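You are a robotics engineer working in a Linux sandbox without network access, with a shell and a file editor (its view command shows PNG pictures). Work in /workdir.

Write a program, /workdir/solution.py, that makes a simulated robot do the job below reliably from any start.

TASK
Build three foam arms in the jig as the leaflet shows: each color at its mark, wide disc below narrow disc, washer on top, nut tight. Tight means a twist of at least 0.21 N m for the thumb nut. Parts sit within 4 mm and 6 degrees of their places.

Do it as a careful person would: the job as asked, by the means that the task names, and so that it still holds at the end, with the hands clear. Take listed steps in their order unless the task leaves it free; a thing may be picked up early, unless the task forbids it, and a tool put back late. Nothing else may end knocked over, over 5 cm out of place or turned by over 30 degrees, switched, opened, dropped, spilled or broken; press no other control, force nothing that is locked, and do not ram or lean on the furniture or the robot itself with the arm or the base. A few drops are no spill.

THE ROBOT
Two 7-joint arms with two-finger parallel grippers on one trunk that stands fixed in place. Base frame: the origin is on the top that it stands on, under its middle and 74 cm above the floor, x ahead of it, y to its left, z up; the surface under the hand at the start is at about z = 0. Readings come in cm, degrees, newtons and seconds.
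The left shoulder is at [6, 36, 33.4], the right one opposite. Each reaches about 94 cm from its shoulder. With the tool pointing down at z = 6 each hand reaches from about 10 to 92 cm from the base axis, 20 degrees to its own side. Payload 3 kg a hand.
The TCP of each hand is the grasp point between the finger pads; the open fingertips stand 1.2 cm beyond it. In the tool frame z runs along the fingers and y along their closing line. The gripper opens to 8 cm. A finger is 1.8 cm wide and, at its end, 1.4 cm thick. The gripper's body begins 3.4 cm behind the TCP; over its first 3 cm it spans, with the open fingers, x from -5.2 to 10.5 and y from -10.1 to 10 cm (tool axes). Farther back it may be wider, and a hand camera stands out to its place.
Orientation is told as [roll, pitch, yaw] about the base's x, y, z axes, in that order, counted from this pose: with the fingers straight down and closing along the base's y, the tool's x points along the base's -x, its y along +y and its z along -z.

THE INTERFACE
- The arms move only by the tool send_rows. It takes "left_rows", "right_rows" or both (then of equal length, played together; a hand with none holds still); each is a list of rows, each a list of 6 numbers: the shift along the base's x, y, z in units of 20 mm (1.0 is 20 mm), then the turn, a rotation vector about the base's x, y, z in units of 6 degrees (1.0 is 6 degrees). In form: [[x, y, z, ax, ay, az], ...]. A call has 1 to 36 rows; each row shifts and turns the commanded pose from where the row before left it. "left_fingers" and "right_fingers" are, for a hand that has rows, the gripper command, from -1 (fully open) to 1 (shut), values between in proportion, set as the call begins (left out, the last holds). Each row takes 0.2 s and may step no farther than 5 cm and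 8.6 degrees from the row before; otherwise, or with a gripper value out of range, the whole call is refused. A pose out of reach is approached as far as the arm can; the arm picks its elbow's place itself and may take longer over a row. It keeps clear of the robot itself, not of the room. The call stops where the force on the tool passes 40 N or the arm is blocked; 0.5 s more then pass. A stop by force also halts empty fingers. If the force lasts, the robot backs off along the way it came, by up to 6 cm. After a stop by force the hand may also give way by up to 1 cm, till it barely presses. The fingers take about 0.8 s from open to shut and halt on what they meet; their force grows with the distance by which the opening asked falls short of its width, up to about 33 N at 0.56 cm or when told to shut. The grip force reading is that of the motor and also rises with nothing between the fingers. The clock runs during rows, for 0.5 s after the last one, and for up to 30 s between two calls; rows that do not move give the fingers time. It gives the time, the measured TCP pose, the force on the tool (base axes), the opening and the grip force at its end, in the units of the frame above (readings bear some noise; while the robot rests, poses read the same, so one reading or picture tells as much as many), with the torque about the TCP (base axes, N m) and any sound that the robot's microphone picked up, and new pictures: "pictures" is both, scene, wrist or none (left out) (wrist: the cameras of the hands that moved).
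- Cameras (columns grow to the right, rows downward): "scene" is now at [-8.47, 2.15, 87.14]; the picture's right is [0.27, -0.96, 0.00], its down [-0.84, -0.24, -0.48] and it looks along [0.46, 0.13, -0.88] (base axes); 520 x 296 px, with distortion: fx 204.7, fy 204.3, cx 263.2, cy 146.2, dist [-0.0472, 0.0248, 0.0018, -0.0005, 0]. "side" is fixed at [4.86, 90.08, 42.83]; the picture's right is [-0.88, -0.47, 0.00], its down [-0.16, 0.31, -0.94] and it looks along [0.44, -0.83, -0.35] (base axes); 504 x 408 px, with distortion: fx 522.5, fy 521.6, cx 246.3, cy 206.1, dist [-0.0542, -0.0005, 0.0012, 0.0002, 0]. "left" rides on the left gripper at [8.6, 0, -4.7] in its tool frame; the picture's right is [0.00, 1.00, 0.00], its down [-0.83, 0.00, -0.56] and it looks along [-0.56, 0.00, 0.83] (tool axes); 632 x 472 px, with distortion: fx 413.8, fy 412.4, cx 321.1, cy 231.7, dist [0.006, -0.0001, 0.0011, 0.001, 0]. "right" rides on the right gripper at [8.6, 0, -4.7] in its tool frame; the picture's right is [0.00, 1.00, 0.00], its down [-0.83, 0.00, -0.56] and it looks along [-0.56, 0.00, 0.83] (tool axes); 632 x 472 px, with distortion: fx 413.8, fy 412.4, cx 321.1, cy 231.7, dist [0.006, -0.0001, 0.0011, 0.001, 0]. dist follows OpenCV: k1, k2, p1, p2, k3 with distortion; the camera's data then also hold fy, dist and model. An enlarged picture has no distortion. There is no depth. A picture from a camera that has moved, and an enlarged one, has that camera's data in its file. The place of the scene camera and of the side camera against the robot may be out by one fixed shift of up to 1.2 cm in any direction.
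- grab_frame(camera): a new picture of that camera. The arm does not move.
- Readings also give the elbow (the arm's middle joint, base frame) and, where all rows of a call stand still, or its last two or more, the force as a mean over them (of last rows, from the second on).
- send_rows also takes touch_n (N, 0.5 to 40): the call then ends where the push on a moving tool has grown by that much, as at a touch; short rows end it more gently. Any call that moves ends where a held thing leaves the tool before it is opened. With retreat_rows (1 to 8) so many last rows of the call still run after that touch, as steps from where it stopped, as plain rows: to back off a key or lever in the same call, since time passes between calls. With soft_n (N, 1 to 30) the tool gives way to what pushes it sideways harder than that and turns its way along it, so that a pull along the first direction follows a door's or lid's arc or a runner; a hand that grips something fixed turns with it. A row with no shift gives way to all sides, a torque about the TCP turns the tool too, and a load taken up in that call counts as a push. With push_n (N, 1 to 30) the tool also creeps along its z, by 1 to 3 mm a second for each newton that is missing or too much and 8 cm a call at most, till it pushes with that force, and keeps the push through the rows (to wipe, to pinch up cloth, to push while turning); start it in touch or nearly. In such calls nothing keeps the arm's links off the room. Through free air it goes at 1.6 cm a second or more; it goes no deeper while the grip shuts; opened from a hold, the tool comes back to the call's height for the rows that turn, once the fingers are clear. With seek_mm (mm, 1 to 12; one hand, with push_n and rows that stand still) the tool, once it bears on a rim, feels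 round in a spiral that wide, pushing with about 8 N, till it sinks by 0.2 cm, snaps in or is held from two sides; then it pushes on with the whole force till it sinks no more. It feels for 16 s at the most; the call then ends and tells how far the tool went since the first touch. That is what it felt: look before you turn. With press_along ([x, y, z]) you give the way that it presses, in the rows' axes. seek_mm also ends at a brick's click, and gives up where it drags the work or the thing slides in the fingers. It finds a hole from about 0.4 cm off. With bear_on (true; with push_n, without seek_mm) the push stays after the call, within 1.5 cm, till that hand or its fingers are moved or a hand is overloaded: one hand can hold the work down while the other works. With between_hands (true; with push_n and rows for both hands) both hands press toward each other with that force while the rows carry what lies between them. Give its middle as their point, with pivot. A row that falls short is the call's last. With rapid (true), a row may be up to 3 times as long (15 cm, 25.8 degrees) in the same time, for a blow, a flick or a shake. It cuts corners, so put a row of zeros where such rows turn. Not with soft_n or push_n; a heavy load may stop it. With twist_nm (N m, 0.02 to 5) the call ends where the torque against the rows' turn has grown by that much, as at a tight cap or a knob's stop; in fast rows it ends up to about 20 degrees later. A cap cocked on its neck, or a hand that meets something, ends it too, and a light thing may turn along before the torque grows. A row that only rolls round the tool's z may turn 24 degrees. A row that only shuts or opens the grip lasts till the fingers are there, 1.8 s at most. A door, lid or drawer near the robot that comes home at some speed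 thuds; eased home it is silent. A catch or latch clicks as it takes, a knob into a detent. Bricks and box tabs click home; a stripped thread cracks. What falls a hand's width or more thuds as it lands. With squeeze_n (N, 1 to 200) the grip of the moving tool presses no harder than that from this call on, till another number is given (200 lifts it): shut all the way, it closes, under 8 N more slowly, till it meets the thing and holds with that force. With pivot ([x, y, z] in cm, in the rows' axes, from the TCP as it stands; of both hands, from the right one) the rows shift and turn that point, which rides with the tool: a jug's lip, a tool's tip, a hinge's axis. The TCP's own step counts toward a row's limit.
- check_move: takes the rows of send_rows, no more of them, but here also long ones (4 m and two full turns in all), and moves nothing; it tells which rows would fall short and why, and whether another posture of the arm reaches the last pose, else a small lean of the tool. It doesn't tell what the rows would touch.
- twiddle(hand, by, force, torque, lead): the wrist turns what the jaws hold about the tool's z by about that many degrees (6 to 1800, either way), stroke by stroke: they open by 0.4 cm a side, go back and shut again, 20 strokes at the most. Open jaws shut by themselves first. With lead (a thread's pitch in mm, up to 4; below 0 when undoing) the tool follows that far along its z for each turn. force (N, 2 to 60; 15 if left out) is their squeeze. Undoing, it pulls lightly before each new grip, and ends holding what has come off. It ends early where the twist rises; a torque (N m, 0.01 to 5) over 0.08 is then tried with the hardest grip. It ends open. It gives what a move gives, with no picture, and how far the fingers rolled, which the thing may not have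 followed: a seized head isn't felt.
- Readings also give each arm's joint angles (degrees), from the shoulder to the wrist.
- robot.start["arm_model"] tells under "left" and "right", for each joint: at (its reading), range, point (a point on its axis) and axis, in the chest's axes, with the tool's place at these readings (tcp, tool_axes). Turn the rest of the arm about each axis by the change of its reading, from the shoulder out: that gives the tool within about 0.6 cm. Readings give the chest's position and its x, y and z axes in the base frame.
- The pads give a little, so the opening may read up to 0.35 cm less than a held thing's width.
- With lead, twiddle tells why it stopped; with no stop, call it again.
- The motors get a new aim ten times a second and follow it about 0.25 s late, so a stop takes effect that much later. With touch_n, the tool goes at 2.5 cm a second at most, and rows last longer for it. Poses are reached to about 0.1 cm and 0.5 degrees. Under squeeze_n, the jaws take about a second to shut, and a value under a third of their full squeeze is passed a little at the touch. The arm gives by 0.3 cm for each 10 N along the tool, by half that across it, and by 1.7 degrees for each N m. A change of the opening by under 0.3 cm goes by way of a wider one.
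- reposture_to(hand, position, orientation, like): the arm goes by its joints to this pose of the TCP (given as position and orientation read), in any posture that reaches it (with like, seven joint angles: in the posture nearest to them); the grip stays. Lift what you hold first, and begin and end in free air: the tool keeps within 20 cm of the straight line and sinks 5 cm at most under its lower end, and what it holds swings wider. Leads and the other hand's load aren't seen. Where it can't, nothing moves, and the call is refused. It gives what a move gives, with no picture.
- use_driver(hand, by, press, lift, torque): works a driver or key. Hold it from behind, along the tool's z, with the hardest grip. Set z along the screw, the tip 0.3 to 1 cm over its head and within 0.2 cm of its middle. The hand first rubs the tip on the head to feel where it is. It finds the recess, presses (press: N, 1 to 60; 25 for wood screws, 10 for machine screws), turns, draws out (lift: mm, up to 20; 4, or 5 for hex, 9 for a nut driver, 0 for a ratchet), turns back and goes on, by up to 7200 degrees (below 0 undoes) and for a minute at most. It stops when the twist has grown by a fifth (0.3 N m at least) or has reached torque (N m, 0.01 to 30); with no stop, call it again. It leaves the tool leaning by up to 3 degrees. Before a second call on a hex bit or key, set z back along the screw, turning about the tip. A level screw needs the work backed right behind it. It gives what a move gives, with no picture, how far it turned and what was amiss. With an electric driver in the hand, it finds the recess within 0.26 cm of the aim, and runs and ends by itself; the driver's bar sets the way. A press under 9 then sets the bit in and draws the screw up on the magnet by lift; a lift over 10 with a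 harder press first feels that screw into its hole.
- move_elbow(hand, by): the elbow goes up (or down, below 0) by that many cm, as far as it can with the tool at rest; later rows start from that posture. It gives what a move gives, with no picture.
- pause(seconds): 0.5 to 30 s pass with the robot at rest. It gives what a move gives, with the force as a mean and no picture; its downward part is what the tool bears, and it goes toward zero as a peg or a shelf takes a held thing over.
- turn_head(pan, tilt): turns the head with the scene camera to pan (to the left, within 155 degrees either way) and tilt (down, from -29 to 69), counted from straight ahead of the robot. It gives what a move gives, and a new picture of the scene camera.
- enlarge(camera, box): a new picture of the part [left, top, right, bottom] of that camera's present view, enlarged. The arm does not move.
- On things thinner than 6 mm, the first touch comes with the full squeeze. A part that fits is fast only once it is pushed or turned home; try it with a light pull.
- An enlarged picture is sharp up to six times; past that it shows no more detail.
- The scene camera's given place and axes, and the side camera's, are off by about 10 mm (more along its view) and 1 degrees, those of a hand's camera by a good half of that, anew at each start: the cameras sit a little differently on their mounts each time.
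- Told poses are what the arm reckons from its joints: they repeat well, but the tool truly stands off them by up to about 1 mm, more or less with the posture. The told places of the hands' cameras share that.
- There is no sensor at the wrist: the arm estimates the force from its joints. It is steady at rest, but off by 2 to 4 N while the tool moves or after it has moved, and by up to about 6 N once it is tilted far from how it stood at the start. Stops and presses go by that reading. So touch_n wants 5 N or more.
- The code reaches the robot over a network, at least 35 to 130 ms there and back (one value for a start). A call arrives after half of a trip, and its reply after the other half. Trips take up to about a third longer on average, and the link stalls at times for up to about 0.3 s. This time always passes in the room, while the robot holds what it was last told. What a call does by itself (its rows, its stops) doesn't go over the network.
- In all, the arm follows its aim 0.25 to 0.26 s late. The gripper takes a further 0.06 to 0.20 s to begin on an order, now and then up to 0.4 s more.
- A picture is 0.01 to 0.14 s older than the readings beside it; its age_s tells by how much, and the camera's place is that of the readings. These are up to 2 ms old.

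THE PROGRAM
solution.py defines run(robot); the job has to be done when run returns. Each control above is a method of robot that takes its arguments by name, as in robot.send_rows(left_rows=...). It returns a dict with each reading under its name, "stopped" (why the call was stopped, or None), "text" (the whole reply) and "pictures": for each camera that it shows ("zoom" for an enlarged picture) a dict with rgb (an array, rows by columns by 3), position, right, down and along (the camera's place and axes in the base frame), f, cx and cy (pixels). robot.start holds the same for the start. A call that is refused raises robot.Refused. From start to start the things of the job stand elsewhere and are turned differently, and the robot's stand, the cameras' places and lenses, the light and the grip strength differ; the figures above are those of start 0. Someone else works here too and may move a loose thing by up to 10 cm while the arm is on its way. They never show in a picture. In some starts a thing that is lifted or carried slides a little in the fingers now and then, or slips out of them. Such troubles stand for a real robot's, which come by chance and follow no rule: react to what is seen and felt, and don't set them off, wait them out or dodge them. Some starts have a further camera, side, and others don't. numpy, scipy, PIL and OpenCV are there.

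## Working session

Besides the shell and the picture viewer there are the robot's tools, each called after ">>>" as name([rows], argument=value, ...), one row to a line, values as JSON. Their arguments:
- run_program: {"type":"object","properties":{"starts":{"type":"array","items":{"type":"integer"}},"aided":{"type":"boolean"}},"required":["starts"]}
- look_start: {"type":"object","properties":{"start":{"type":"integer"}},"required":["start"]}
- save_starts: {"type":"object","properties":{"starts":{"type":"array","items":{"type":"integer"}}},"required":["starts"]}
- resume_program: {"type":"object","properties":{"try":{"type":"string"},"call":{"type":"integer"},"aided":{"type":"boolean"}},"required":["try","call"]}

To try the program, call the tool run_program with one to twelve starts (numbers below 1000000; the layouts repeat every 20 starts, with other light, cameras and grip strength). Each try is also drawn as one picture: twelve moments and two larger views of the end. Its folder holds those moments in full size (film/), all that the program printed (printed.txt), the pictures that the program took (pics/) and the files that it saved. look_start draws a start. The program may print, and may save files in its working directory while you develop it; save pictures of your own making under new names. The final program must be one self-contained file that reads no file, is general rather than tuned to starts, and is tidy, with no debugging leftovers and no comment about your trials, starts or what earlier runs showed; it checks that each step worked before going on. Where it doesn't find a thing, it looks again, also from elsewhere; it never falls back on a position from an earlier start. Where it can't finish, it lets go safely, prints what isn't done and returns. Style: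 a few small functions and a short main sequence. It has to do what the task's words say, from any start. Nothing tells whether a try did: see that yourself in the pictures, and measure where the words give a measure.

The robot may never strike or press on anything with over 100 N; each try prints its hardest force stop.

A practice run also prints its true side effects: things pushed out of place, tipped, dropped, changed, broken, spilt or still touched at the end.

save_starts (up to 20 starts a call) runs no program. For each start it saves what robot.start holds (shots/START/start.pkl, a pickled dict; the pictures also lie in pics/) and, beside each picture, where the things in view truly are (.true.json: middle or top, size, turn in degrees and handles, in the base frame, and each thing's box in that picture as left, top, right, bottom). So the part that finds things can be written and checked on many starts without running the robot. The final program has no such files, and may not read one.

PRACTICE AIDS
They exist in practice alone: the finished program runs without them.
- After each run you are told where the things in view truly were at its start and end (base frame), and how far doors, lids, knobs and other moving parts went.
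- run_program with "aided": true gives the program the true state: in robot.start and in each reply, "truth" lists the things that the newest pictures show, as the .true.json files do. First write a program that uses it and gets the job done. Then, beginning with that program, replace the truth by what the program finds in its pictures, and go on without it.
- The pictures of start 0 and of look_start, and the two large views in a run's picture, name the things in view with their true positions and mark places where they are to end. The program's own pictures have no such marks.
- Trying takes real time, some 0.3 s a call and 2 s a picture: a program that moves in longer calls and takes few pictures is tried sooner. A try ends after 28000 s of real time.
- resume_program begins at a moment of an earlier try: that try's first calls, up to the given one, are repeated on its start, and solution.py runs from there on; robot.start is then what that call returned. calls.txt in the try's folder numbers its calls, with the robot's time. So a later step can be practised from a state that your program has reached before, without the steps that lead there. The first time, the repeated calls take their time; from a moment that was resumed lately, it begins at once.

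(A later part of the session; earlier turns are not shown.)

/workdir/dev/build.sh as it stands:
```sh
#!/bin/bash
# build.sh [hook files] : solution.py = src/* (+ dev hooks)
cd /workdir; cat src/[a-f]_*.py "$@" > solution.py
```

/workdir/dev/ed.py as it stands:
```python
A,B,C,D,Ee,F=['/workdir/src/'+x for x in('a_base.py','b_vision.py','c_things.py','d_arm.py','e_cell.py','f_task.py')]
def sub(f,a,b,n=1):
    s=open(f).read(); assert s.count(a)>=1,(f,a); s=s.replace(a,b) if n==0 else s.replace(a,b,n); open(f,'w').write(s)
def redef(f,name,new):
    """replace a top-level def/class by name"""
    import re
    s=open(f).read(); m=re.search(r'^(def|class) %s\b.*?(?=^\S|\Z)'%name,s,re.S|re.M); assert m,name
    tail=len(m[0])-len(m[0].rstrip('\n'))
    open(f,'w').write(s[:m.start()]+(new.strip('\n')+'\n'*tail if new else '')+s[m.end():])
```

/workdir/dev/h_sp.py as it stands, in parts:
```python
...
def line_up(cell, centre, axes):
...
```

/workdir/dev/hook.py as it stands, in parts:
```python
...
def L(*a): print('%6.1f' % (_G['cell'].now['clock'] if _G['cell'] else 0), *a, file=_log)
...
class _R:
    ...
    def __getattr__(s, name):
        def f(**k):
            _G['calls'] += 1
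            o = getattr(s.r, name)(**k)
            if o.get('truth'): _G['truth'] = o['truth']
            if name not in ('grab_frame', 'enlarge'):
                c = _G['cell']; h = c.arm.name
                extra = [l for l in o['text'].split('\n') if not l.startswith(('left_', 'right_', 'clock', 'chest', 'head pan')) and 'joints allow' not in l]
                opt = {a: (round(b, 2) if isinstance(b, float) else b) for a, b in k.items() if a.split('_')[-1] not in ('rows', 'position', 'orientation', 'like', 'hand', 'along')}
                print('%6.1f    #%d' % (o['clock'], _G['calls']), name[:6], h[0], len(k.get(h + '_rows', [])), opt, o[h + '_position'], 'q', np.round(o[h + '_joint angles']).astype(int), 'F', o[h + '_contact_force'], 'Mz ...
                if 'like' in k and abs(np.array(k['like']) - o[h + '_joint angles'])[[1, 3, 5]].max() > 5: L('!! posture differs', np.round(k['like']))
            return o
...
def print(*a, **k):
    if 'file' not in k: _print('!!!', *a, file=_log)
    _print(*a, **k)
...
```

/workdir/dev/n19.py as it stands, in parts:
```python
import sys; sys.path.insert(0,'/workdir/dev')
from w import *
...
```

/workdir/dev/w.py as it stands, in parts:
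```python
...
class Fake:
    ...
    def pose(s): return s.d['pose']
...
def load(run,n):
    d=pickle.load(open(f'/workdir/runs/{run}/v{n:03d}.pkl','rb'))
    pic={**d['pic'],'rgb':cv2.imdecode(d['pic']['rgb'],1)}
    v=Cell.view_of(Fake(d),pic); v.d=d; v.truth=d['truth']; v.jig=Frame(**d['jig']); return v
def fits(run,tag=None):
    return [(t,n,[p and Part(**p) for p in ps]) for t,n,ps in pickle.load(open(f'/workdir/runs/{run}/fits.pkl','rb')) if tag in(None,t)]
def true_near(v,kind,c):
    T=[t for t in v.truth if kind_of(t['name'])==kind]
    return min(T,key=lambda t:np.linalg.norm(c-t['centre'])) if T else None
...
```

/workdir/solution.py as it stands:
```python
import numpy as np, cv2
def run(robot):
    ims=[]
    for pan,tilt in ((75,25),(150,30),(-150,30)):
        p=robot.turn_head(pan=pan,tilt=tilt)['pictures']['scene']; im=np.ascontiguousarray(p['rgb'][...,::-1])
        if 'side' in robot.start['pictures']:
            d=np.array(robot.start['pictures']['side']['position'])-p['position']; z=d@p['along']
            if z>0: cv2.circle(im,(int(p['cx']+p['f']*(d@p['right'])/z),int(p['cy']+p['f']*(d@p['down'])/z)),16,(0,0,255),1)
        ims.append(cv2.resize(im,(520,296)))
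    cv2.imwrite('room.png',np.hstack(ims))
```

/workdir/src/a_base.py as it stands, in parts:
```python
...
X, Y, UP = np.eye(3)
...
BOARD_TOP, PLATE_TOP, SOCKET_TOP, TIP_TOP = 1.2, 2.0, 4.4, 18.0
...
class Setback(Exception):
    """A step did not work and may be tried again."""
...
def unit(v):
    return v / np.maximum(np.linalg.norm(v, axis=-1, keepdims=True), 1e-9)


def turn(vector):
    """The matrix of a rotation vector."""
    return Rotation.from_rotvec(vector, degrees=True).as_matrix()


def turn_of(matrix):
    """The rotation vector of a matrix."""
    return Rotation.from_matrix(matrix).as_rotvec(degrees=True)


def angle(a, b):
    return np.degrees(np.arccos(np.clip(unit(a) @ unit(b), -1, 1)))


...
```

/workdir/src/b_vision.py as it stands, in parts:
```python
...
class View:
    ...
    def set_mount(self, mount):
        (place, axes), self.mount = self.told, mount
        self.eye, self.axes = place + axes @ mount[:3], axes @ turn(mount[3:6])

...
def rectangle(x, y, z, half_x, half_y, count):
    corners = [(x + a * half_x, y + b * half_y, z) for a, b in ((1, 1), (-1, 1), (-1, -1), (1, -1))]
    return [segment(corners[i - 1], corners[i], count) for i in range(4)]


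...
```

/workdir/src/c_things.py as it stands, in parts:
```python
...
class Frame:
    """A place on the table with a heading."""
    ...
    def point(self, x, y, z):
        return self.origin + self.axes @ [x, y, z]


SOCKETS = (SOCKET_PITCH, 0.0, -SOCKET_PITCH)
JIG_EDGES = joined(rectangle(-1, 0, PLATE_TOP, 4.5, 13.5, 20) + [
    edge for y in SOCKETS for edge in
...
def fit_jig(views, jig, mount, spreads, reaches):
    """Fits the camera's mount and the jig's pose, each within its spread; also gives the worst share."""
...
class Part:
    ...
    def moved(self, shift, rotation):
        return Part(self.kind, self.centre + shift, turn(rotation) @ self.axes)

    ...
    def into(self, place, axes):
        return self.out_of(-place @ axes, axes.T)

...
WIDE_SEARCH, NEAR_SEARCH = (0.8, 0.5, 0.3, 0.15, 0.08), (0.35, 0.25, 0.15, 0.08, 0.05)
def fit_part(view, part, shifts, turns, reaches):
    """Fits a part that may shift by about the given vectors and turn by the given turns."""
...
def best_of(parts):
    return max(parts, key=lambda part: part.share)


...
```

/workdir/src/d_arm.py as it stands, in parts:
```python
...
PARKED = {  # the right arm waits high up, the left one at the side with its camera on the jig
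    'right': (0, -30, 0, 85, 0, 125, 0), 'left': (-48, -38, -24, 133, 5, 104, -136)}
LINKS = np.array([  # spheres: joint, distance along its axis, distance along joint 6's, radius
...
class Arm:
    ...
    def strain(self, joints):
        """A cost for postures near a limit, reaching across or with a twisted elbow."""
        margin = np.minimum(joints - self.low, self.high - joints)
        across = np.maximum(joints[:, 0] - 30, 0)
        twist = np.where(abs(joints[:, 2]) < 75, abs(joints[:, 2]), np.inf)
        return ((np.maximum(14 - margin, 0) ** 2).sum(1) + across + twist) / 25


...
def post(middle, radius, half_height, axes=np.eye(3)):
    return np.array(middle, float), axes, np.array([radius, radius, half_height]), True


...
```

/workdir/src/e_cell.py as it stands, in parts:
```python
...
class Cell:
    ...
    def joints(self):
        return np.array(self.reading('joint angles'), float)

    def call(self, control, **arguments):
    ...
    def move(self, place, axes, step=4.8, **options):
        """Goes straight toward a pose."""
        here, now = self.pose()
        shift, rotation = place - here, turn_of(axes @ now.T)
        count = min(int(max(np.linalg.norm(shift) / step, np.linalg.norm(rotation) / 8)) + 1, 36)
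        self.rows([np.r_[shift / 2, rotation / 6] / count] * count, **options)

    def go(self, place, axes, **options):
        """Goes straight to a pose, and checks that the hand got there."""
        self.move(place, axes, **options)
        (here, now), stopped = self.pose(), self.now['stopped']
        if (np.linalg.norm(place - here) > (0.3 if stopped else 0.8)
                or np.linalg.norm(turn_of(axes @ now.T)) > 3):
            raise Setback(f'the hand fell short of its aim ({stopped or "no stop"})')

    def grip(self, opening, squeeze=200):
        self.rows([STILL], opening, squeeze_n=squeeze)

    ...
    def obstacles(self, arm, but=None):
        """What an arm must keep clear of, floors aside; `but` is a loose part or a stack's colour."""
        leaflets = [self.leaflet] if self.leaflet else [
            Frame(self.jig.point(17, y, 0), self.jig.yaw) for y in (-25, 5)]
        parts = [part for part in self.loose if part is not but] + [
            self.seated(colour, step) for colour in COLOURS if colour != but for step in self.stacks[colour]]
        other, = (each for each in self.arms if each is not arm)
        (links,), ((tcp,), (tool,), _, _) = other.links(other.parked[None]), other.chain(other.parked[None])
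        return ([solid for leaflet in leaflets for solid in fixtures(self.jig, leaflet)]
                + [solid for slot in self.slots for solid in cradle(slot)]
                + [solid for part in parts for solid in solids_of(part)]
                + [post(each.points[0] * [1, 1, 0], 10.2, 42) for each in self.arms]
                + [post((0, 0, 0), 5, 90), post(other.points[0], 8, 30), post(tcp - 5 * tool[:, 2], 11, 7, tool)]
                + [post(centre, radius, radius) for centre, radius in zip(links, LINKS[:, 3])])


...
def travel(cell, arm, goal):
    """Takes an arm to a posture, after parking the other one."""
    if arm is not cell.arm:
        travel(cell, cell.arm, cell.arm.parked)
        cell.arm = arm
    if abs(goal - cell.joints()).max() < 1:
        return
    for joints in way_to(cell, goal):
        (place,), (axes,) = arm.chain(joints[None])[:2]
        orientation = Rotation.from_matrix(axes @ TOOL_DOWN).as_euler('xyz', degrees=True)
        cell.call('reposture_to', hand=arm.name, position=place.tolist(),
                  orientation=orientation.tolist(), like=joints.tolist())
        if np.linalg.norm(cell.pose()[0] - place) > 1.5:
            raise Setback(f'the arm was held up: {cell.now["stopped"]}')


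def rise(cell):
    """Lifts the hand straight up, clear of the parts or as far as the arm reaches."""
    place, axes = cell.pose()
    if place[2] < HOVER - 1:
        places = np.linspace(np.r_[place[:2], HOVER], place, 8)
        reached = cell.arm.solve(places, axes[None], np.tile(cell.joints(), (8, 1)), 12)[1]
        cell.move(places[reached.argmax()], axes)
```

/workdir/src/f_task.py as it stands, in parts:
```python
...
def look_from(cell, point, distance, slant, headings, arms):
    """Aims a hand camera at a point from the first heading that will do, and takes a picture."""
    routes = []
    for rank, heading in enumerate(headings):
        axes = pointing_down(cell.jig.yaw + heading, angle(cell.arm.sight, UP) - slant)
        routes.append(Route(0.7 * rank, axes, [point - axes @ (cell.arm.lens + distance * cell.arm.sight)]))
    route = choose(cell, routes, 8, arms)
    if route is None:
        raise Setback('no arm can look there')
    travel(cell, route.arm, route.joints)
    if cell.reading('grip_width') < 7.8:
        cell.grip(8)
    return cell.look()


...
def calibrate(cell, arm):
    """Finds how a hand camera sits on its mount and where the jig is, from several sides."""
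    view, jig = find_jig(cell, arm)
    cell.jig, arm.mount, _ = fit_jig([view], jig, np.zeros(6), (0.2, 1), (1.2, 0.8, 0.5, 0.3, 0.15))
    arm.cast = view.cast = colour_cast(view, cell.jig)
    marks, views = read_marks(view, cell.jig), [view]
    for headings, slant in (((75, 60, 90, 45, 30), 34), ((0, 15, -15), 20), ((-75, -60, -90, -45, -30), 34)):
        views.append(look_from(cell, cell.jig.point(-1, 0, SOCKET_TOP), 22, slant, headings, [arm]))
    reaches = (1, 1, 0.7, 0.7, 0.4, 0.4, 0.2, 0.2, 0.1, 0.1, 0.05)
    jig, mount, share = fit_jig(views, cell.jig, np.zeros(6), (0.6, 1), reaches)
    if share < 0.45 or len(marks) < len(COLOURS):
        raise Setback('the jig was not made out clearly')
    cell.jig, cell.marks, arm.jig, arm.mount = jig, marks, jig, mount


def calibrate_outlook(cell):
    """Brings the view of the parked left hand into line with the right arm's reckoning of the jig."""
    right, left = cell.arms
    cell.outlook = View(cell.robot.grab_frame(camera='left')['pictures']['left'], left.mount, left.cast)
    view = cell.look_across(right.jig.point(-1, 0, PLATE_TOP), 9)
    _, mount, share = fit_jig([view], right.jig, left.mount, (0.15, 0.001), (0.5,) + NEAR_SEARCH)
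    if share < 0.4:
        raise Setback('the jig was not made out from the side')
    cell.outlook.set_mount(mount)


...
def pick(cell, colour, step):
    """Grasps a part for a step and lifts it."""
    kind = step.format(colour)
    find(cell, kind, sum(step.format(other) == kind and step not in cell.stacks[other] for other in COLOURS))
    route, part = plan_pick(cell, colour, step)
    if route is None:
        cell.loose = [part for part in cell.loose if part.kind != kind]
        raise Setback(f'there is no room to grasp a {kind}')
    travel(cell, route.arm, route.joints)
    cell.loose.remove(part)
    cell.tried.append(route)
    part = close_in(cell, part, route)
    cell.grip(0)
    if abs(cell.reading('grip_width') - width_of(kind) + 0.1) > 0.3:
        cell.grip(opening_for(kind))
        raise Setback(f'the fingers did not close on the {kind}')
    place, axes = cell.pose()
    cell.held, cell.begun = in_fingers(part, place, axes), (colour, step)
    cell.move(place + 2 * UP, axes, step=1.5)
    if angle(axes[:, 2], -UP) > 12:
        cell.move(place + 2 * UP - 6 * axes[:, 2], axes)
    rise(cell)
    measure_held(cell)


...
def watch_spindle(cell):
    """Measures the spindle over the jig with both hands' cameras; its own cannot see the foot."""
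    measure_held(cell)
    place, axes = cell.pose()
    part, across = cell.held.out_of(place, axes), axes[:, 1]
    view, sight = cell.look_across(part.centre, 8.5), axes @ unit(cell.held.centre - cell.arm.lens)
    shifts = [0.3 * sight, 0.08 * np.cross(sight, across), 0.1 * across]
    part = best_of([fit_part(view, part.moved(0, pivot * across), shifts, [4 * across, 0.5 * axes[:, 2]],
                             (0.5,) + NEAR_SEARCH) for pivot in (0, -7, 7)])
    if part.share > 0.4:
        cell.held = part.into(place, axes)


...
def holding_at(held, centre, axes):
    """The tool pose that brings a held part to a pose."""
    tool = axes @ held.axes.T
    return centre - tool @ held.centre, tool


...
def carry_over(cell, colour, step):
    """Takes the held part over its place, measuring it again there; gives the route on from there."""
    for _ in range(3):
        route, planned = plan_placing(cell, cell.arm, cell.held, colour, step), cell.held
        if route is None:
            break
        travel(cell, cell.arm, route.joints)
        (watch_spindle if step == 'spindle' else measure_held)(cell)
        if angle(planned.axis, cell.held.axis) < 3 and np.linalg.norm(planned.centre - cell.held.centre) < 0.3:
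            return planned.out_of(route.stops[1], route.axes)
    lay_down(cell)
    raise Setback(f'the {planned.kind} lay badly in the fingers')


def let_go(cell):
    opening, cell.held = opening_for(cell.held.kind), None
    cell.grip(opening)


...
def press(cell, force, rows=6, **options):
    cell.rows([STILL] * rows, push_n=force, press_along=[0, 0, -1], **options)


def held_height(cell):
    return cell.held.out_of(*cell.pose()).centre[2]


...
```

```bash
cd /workdir && cp -r src /tmp/src_017 && cat > /tmp/e1.py <<'E'
import sys; sys.path.insert(0,'/workdir/dev')
from ed import *
sub(D,"'left': (-48, -38, -24, 133, 5, 104, -136)","'left': (-1, -67, -49, 131, -16, 108, -100)")
sub(D,"np.maximum(14 - margin, 0)","np.maximum(18 - margin, 0)")
sub(C,"rectangle(-1, 0, PLATE_TOP, 4.5, 13.5, 20)","rectangle(-1, 0, PLATE_TOP - 0.1, 4.5, 13.5, 20)")
sub(Ee,"""                + [post(each.points[0] * [1, 1, 0], 10.2, 42) for each in self.arms]
                + [post((0, 0, 0), 5, 90), post(other.points[0], 8, 30), post(tcp - 5 * tool[:, 2], 11, 7, tool)]
""","""                + [post(each.points[0] * [1, 1, 0], 10.2, 42) for each in self.arms]
                + [post((0, 0, 0), 5, 90), post(other.points[0], 7.5, 13.5, turn(X * 90))]
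                + [post(tcp - 5 * tool[:, 2], 11, 7, tool)]
""")
sub(Ee,"""        cell.call('reposture_to', hand=arm.name, position=place.tolist(),
                  orientation=orientation.tolist(), like=joints.tolist())
""","""        try:
            cell.call('reposture_to', hand=arm.name, position=place.tolist(),
                      orientation=orientation.tolist(), like=joints.tolist())
        except Setback:
            here, axes = cell.pose()
            cell.move(here + 5 * unit(cell.jig.point(0, 0, 45) - here), axes)
            raise
""")
sub(F,"""    for headings, slant in (((75, 60, 90, 45, 30), 34), ((0, 15, -15), 20), ((-75, -60, -90, -45, -30), 34)):
        views.append(look_from(cell, cell.jig.point(-1, 0, SOCKET_TOP), 22, slant, headings, [arm]))
""","""    for y, heading, slant in ((-8, 75, 34), (-8, 0, 20), (8, 0, 20), (8, -75, 34)):
        headings = heading + np.array([0, -15, 15, -30, 30, -45, 45])
        views.append(look_from(cell, cell.jig.point(-1, y, SOCKET_TOP), 22, slant, headings, [arm]))
""")
sub(F,"""    _, mount, share = fit_jig([view], right.jig, left.mount, (0.15, 0.001), (0.5,) + NEAR_SEARCH)
    if share < 0.4:
""","""    fits = [fit_jig([view], right.jig, left.mount + np.r_[0, 0, 0, pitch, yaw, 0], (0.15, 0.001), NEAR_SEARCH)
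            for pitch, yaw in itertools.product((-0.6, -0.3, 0, 0.3, 0.6), repeat=2)]
    _, mount, share = max(fits, key=lambda found: found[2])
    if share < 0.55:
""")
sub(F,"""    travel(cell, route.arm, route.joints)
    cell.loose.remove(part)
    cell.tried.append(route)
""","""    cell.tried.append(route)
    travel(cell, route.arm, route.joints)
    cell.loose.remove(part)
""")
sub(F,"""        if angle(planned.axis, cell.held.axis) < 3 and np.linalg.norm(planned.centre - cell.held.centre) < 0.3:
""","""        change = cell.held.into(planned.centre, planned.axes)
        if np.linalg.norm(turn_of(change.axes)) < 3 and np.linalg.norm(change.centre) < 0.3:
""")
redef(F,'plug_in','''
def push_home(cell, seat):
    """Presses the held spindle into its socket, and tells whether its foot is well inside."""
    mouth = seat.centre + UP * (SOCKET_TOP - PLATE_TOP)
    cell.go(*holding_at(cell.held, mouth + 1.5 * UP, seat.axes))
    watch_spindle(cell)
    line_up(cell, mouth + 0.3 * UP, seat.axes)
    sought = False
    for _ in range(6):
        before = held_height(cell)
        press(cell, 14, 10)
        if before - held_height(cell) < 0.1:
            if held_height(cell) < mouth[2] - 0.7 or sought:
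                break
            press(cell, 12, 3, seek_mm=4)
            sought = True
        if held_height(cell) < seat.centre[2] + 0.12:
            break
    watch_spindle(cell)
    return held_height(cell) < mouth[2] - 1.6


def plug_in(cell, colour, step):
    """Stands the held spindle in its socket; where the square foot catches, it is turned a little."""
    for twist in (0, 5, -10, 15, -20, 10):
        if push_home(cell, carry_over(cell, colour, step)):
            let_go(cell)
            place, axes = cell.pose()
            cell.go(place - 5 * axes[:, 2], axes)
            return cell.grip(8)
        rise(cell)
        cell.held = cell.held.moved(0, twist * cell.held.axis)
    raise Setback('the spindle did not go into its socket')
''')
E
python3 /tmp/e1.py; cat > dev/n20.py <<'E'
import sys; sys.path.insert(0,'/workdir/dev')
from w import *
def with_roll(view,part):
    return [fit_part(view,part.moved(0,roll*part.axis),[0.03*X,0.03*Y],[6*part.axis],NEAR_SEARCH[2:]) for roll in range(-40,41,10)]
for s in (0,2,3,4,7,8,10,12,16,17):
    run=f'017_start{s}'; st=pickle.load(open(sorted(glob.glob(f'runs/{run}/state*.pkl'))[0],'rb'))
    right,left=(a[1] for a in st['arms']); view=load(run,9)
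    fs=[fit_jig([view],Frame(**right['jig'][1]),left['mount']+np.r_[0,0,0,a,b,0],(.15,.001),NEAR_SEARCH) for a,b in itertools.product((-.6,-.3,0,.3,.6),repeat=2)]
    _,m,sh=max(fs,key=lambda f:f[2]); print(s,'share %.2f'%sh,'n>.55:',sum(f[2]>.55 for f in fs),m-left['mount'])
    FF=fits(run); out=[]
    for i,(t,n,ps) in enumerate(FF):
        if t=='watch' and ps[0].centre[2]>12.9 and len(out)<4:
            v=load(run,n); v.set_mount(m); place,axes=v.d['pose']; part=FF[i-1][2][0]; across=axes[:,1]
            sight=axes@unit(part.into(place,axes).centre-np.array([8.6,0,-4.7]))
            shifts=[0.3*sight,0.08*np.cross(sight,across),0.1*across]
            p=best_of([fit_part(v,part.moved(0,pv*across),shifts,[4*across,.5*axes[:,2]],(0.5,)+NEAR_SEARCH) for pv in (0,-7,7)])
            tr=true_near(v,'spindle',p.centre); R=with_roll(v,p); rl=[turn_of(q.axes@p.axes.T)@p.axis for q in R]
            k=np.argmax([q.share for q in R]); far=max(q.share for q,r in zip(R,rl) if abs(r)>10)
            out.append(1); print('    z%.0f'%p.centre[2],p.centre-tr['centre'],'tilt %.1f/%d sh %.2f'%(p.tilt,tr['tilt'],p.share),'roll %.0f sh %.2f far %.2f'%(rl[k],R[k].share,far))
E
OMP_NUM_THREADS=1 python3 -u dev/n20.py
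```

```text
0 share 0.98 n>.55: 5 [-0.03  0.11 -0.19  0.15 -0.24  0.  ]
    z30 [-0.12  0.01  0.06] tilt 2.7/3 sh 0.86 roll 6 sh 0.86 far 0.84
    z30 [-0.14 -0.08  0.06] tilt 0.2/0 sh 0.86 roll -1 sh 0.86 far 0.83
    z14 [-0.03 -0.    0.06] tilt 0.2/0 sh 0.86 roll 3 sh 0.86 far 0.82
    z30 [-0.14 -0.08  0.11] tilt 1.1/1 sh 0.83 roll -1 sh 0.83 far 0.80
2 share 0.95 n>.55: 2 [ 0.15  0.01 -0.29 -0.   -0.29  0.37]
    z30 [ 0.04  0.1  -0.08] tilt 0.2/0 sh 0.88 roll -0 sh 0.88 far 0.83
    z14 [ 0.04  0.09 -0.09] tilt 0.1/0 sh 0.86 roll 0 sh 0.86 far 0.80
3 share 0.96 n>.55: 3 [-0.04  0.11 -0.28  0.18 -0.06  0.25]
    z30 [0.07 0.29 0.02] tilt 1.2/1 sh 0.85 roll 4 sh 0.86 far 0.81
    z14 [0.03 0.23 0.01] tilt 0.4/1 sh 0.88 roll -5 sh 0.87 far 0.83
4 share 0.96 n>.55: 2 [ 0.09  0.04 -0.22  0.05 -0.05  0.3 ]
7 share 0.97 n>.55: 3 [-0.06 -0.06 -0.18  0.03 -0.03 -0.06]
    z30 [-0.04  0.13  0.07] tilt 1.3/1 sh 0.90 roll -2 sh 0.88 far 0.86
    z14 [-0.01  0.13 -0.01] tilt 0.6/0 sh 0.91 roll -0 sh 0.90 far 0.87
    z30 [0.   0.09 0.09] tilt 1.7/2 sh 0.88 roll 1 sh 0.88 far 0.82
    z14 [-0.05  0.13  0.08] tilt 0.5/0 sh 0.92 roll -0 sh 0.91 far 0.85
8 share 0.98 n>.55: 6 [-0.19  0.03 -0.26  0.16  0.08  0.03]
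    z30 [-0.09  0.1   0.13] tilt 0.8/1 sh 0.89 roll 0 sh 0.89 far 0.84
    z14 [-0.05  0.13  0.03] tilt 0.5/1 sh 0.89 roll 2 sh 0.88 far 0.83
    z30 [0.03 0.14 0.07] tilt 0.7/0 sh 0.84 roll 0 sh 0.84 far 0.79
    z14 [0.04 0.18 0.07] tilt 0.1/0 sh 0.87 roll -2 sh 0.86 far 0.82
10 share 0.97 n>.55: 3 [ 0.2  -0.01 -0.26  0.07 -0.2   0.39]
12 share 0.99 n>.55: 3 [-0.07 -0.04 -0.21  0.02 -0.11  0.03]
    z30 [-0.11  0.03  0.09] tilt 1.9/2 sh 0.89 roll -3 sh 0.89 far 0.84
    z14 [-0.09  0.1   0.05] tilt 0.3/0 sh 0.89 roll 4 sh 0.88 far 0.83
    z30 [-0.17  0.08  0.06] tilt 0.8/1 sh 0.86 roll 4 sh 0.86 far 0.82
    z30 [-0.19  0.13  0.04] tilt 0.2/0 sh 0.85 roll 1 sh 0.85 far 0.80
16 share 0.95 n>.55: 3 [-0.19  0.02 -0.24  0.27  0.26  0.16]
    z30 [ 0.12  0.13 -0.01] tilt 1.3/1 sh 0.85 roll 1 sh 0.87 far 0.83
    z14 [ 0.04  0.13 -0.02] tilt 1.2/2 sh 0.88 roll -2 sh 0.88 far 0.82
    z31 [-0.06 -0.21  0.6 ] tilt 9.1/1 sh 0.33 roll 3 sh 0.34 far 0.32
    z13 [ 0.14  0.03 -0.04] tilt 1.0/1 sh 0.85 roll 7 sh 0.85 far 0.84
17 share 0.99 n>.55: 4 [-0.1   0.08 -0.22  0.15  0.05  0.01]
    z30 [-0.07  0.04  0.15] tilt 1.5/2 sh 0.83 roll -1 sh 0.83 far 0.81
    z14 [-0.1   0.13  0.07] tilt 0.2/0 sh 0.88 roll 3 sh 0.89 far 0.85
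    z30 [-0.13  0.09  0.08] tilt 1.1/1 sh 0.87 roll 1 sh 0.87 far 0.85
    z29 [-0.15  0.13 -0.31] tilt 0.4/1 sh 0.64 roll 1 sh 0.62 far 0.61
```

```bash
cd /workdir && cat > /tmp/e2.py <<'E'
import sys; sys.path.insert(0,'/workdir/dev')
from ed import *
sub(F,"""    fits = [fit_jig([view], right.jig, left.mount + np.r_[0, 0, 0, pitch, yaw, 0], (0.15, 0.001), NEAR_SEARCH)
            for pitch, yaw in itertools.product((-0.6, -0.3, 0, 0.3, 0.6), repeat=2)]
""","""    fits = [fit_jig([view], right.jig, left.mount + np.r_[0, 0, 0, tilt, 0], (0.15, 0.001), (0.5,) + NEAR_SEARCH)
            for tilt in itertools.product((-0.8, -0.4, 0, 0.4, 0.8), repeat=2)]
""")
sub(F,"""    if part.share > 0.4:
        cell.held = part.into(place, axes)
""","""    rolled = best_of([fit_part(view, part.moved(0, roll * part.axis), [], [6 * part.axis], NEAR_SEARCH[2:])
                      for roll in range(-40, 41, 10)])
    if rolled.share > part.share + 0.015 and angle(rolled.axes[:, 0], part.axes[:, 0]) > 10:
        part = rolled
    if part.share > 0.5:
        cell.held = part.into(place, axes)
""")
sub('/workdir/dev/hook.py',"""            o = getattr(s.r, name)(**k)
""","""            try: o = getattr(s.r, name)(**k)
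            except s.r.Refused as e: L('REFUSED', name, {a: np.round(b, 1) if isinstance(b, list) else b for a, b in k.items() if 'rows' not in a}); raise
""")
E
python3 /tmp/e2.py; cat dev/mockall.sh; bash dev/mockall.sh "0 1 2 3 4 5 6 7 8 9" "10 11 12 13 14 15 16 17 18 19" 2>&1 | tail -80
```

```text
export OMP_NUM_THREADS=1 OPENBLAS_NUM_THREADS=1; cd /workdir
python3 -u dev/mock.py $1 > /tmp/m1.txt 2>&1 &
python3 -u dev/mock.py $2 > /tmp/m2.txt 2>&1; wait
grep -v "released nut" /tmp/m1.txt /tmp/m2.txt -h | cut -c1-130 | tr "\n" " " | sed "s/== /\n/g; s/  */ /g" | cut -c1-260 | head -${3:-70}

start 0 [36. 10. 0.] 15 time 778 calls 525 cpu 26 max 3.3 
start 1 [36. 5. 0.] 15 time 766 calls 528 cpu 27 max 3.6 
start 2 [31. 0. 0.] 15 laid down spindle [32. 25. 3.7] tilt 90 At 158 s: the spindle lay badly in the fingers. laid down nut [ 35. -23. 2.] tilt 0 At 606 s: the nut lay badly in the fingers. laid down nut [ 39. -23. 2.1] tilt 0 At 770 s: the nut lay badly in t
start 3 [36. 0. 0.] 15 time 779 calls 532 cpu 28 max 4.8 
start 4 [31. 0. 0.] 15 laid down spindle [32. 25. 3.7] tilt 90 At 159 s: the spindle lay badly in the fingers. laid down nut [ 39. -23. 2.] tilt 0 At 737 s: the nut lay badly in the fingers. time 869 calls 611 cpu 43 max 7.9 
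start 5 [36. 5. 0.] 15 time 771 calls 530 cpu 22 max 3.8 
start 6 [36. 5. 0.] 15 time 777 calls 529 cpu 30 max 3.8 
start 7 [36. 5. 0.] 15 time 765 calls 525 cpu 25 max 3.9 
start 8 [36. 5. 0.] 15 time 759 calls 527 cpu 22 max 3.9 
start 9 [36. 5. 0.] 15 time 766 calls 525 cpu 30 max 3.7 
start 10 [31. 0. 0.] 15 laid down spindle [32. 25. 3.7] tilt 90 At 158 s: the spindle lay badly in the fingers. time 838 calls 589 cpu 35 max 7.1 
start 11 [36. 5. 0.] 15 time 778 calls 529 cpu 28 max 3.6 
start 12 [36. -5. 0.] 15 time 745 calls 521 cpu 32 max 5.2 
start 13 [36. 5. 0.] 15 time 766 calls 526 cpu 25 max 4.0 
start 14 [36. 5. 0.] 15 time 769 calls 527 cpu 28 max 3.9 
start 15 [36. 5. 0.] 15 time 773 calls 527 cpu 33 max 4.3 
start 16 [36. 5. 0.] 15 time 776 calls 535 cpu 25 max 3.9 
start 17 [36. 15. 0.] 15 time 802 calls 534 cpu 39 max 5.5 
start 18 [36. 0. 0.] 15 time 756 calls 525 cpu 28 max 4.6 
start 19 [36. 5. 0.] 15 time 770 calls 529 cpu 21 max 3.8 
```

```bash
cd /workdir && df -h . | tail -1; du -sh runs; bash dev/build.sh dev/hook.py
```

```text
/dev/vda        252G  5.0G   77G   7% /
3.5G	runs
```

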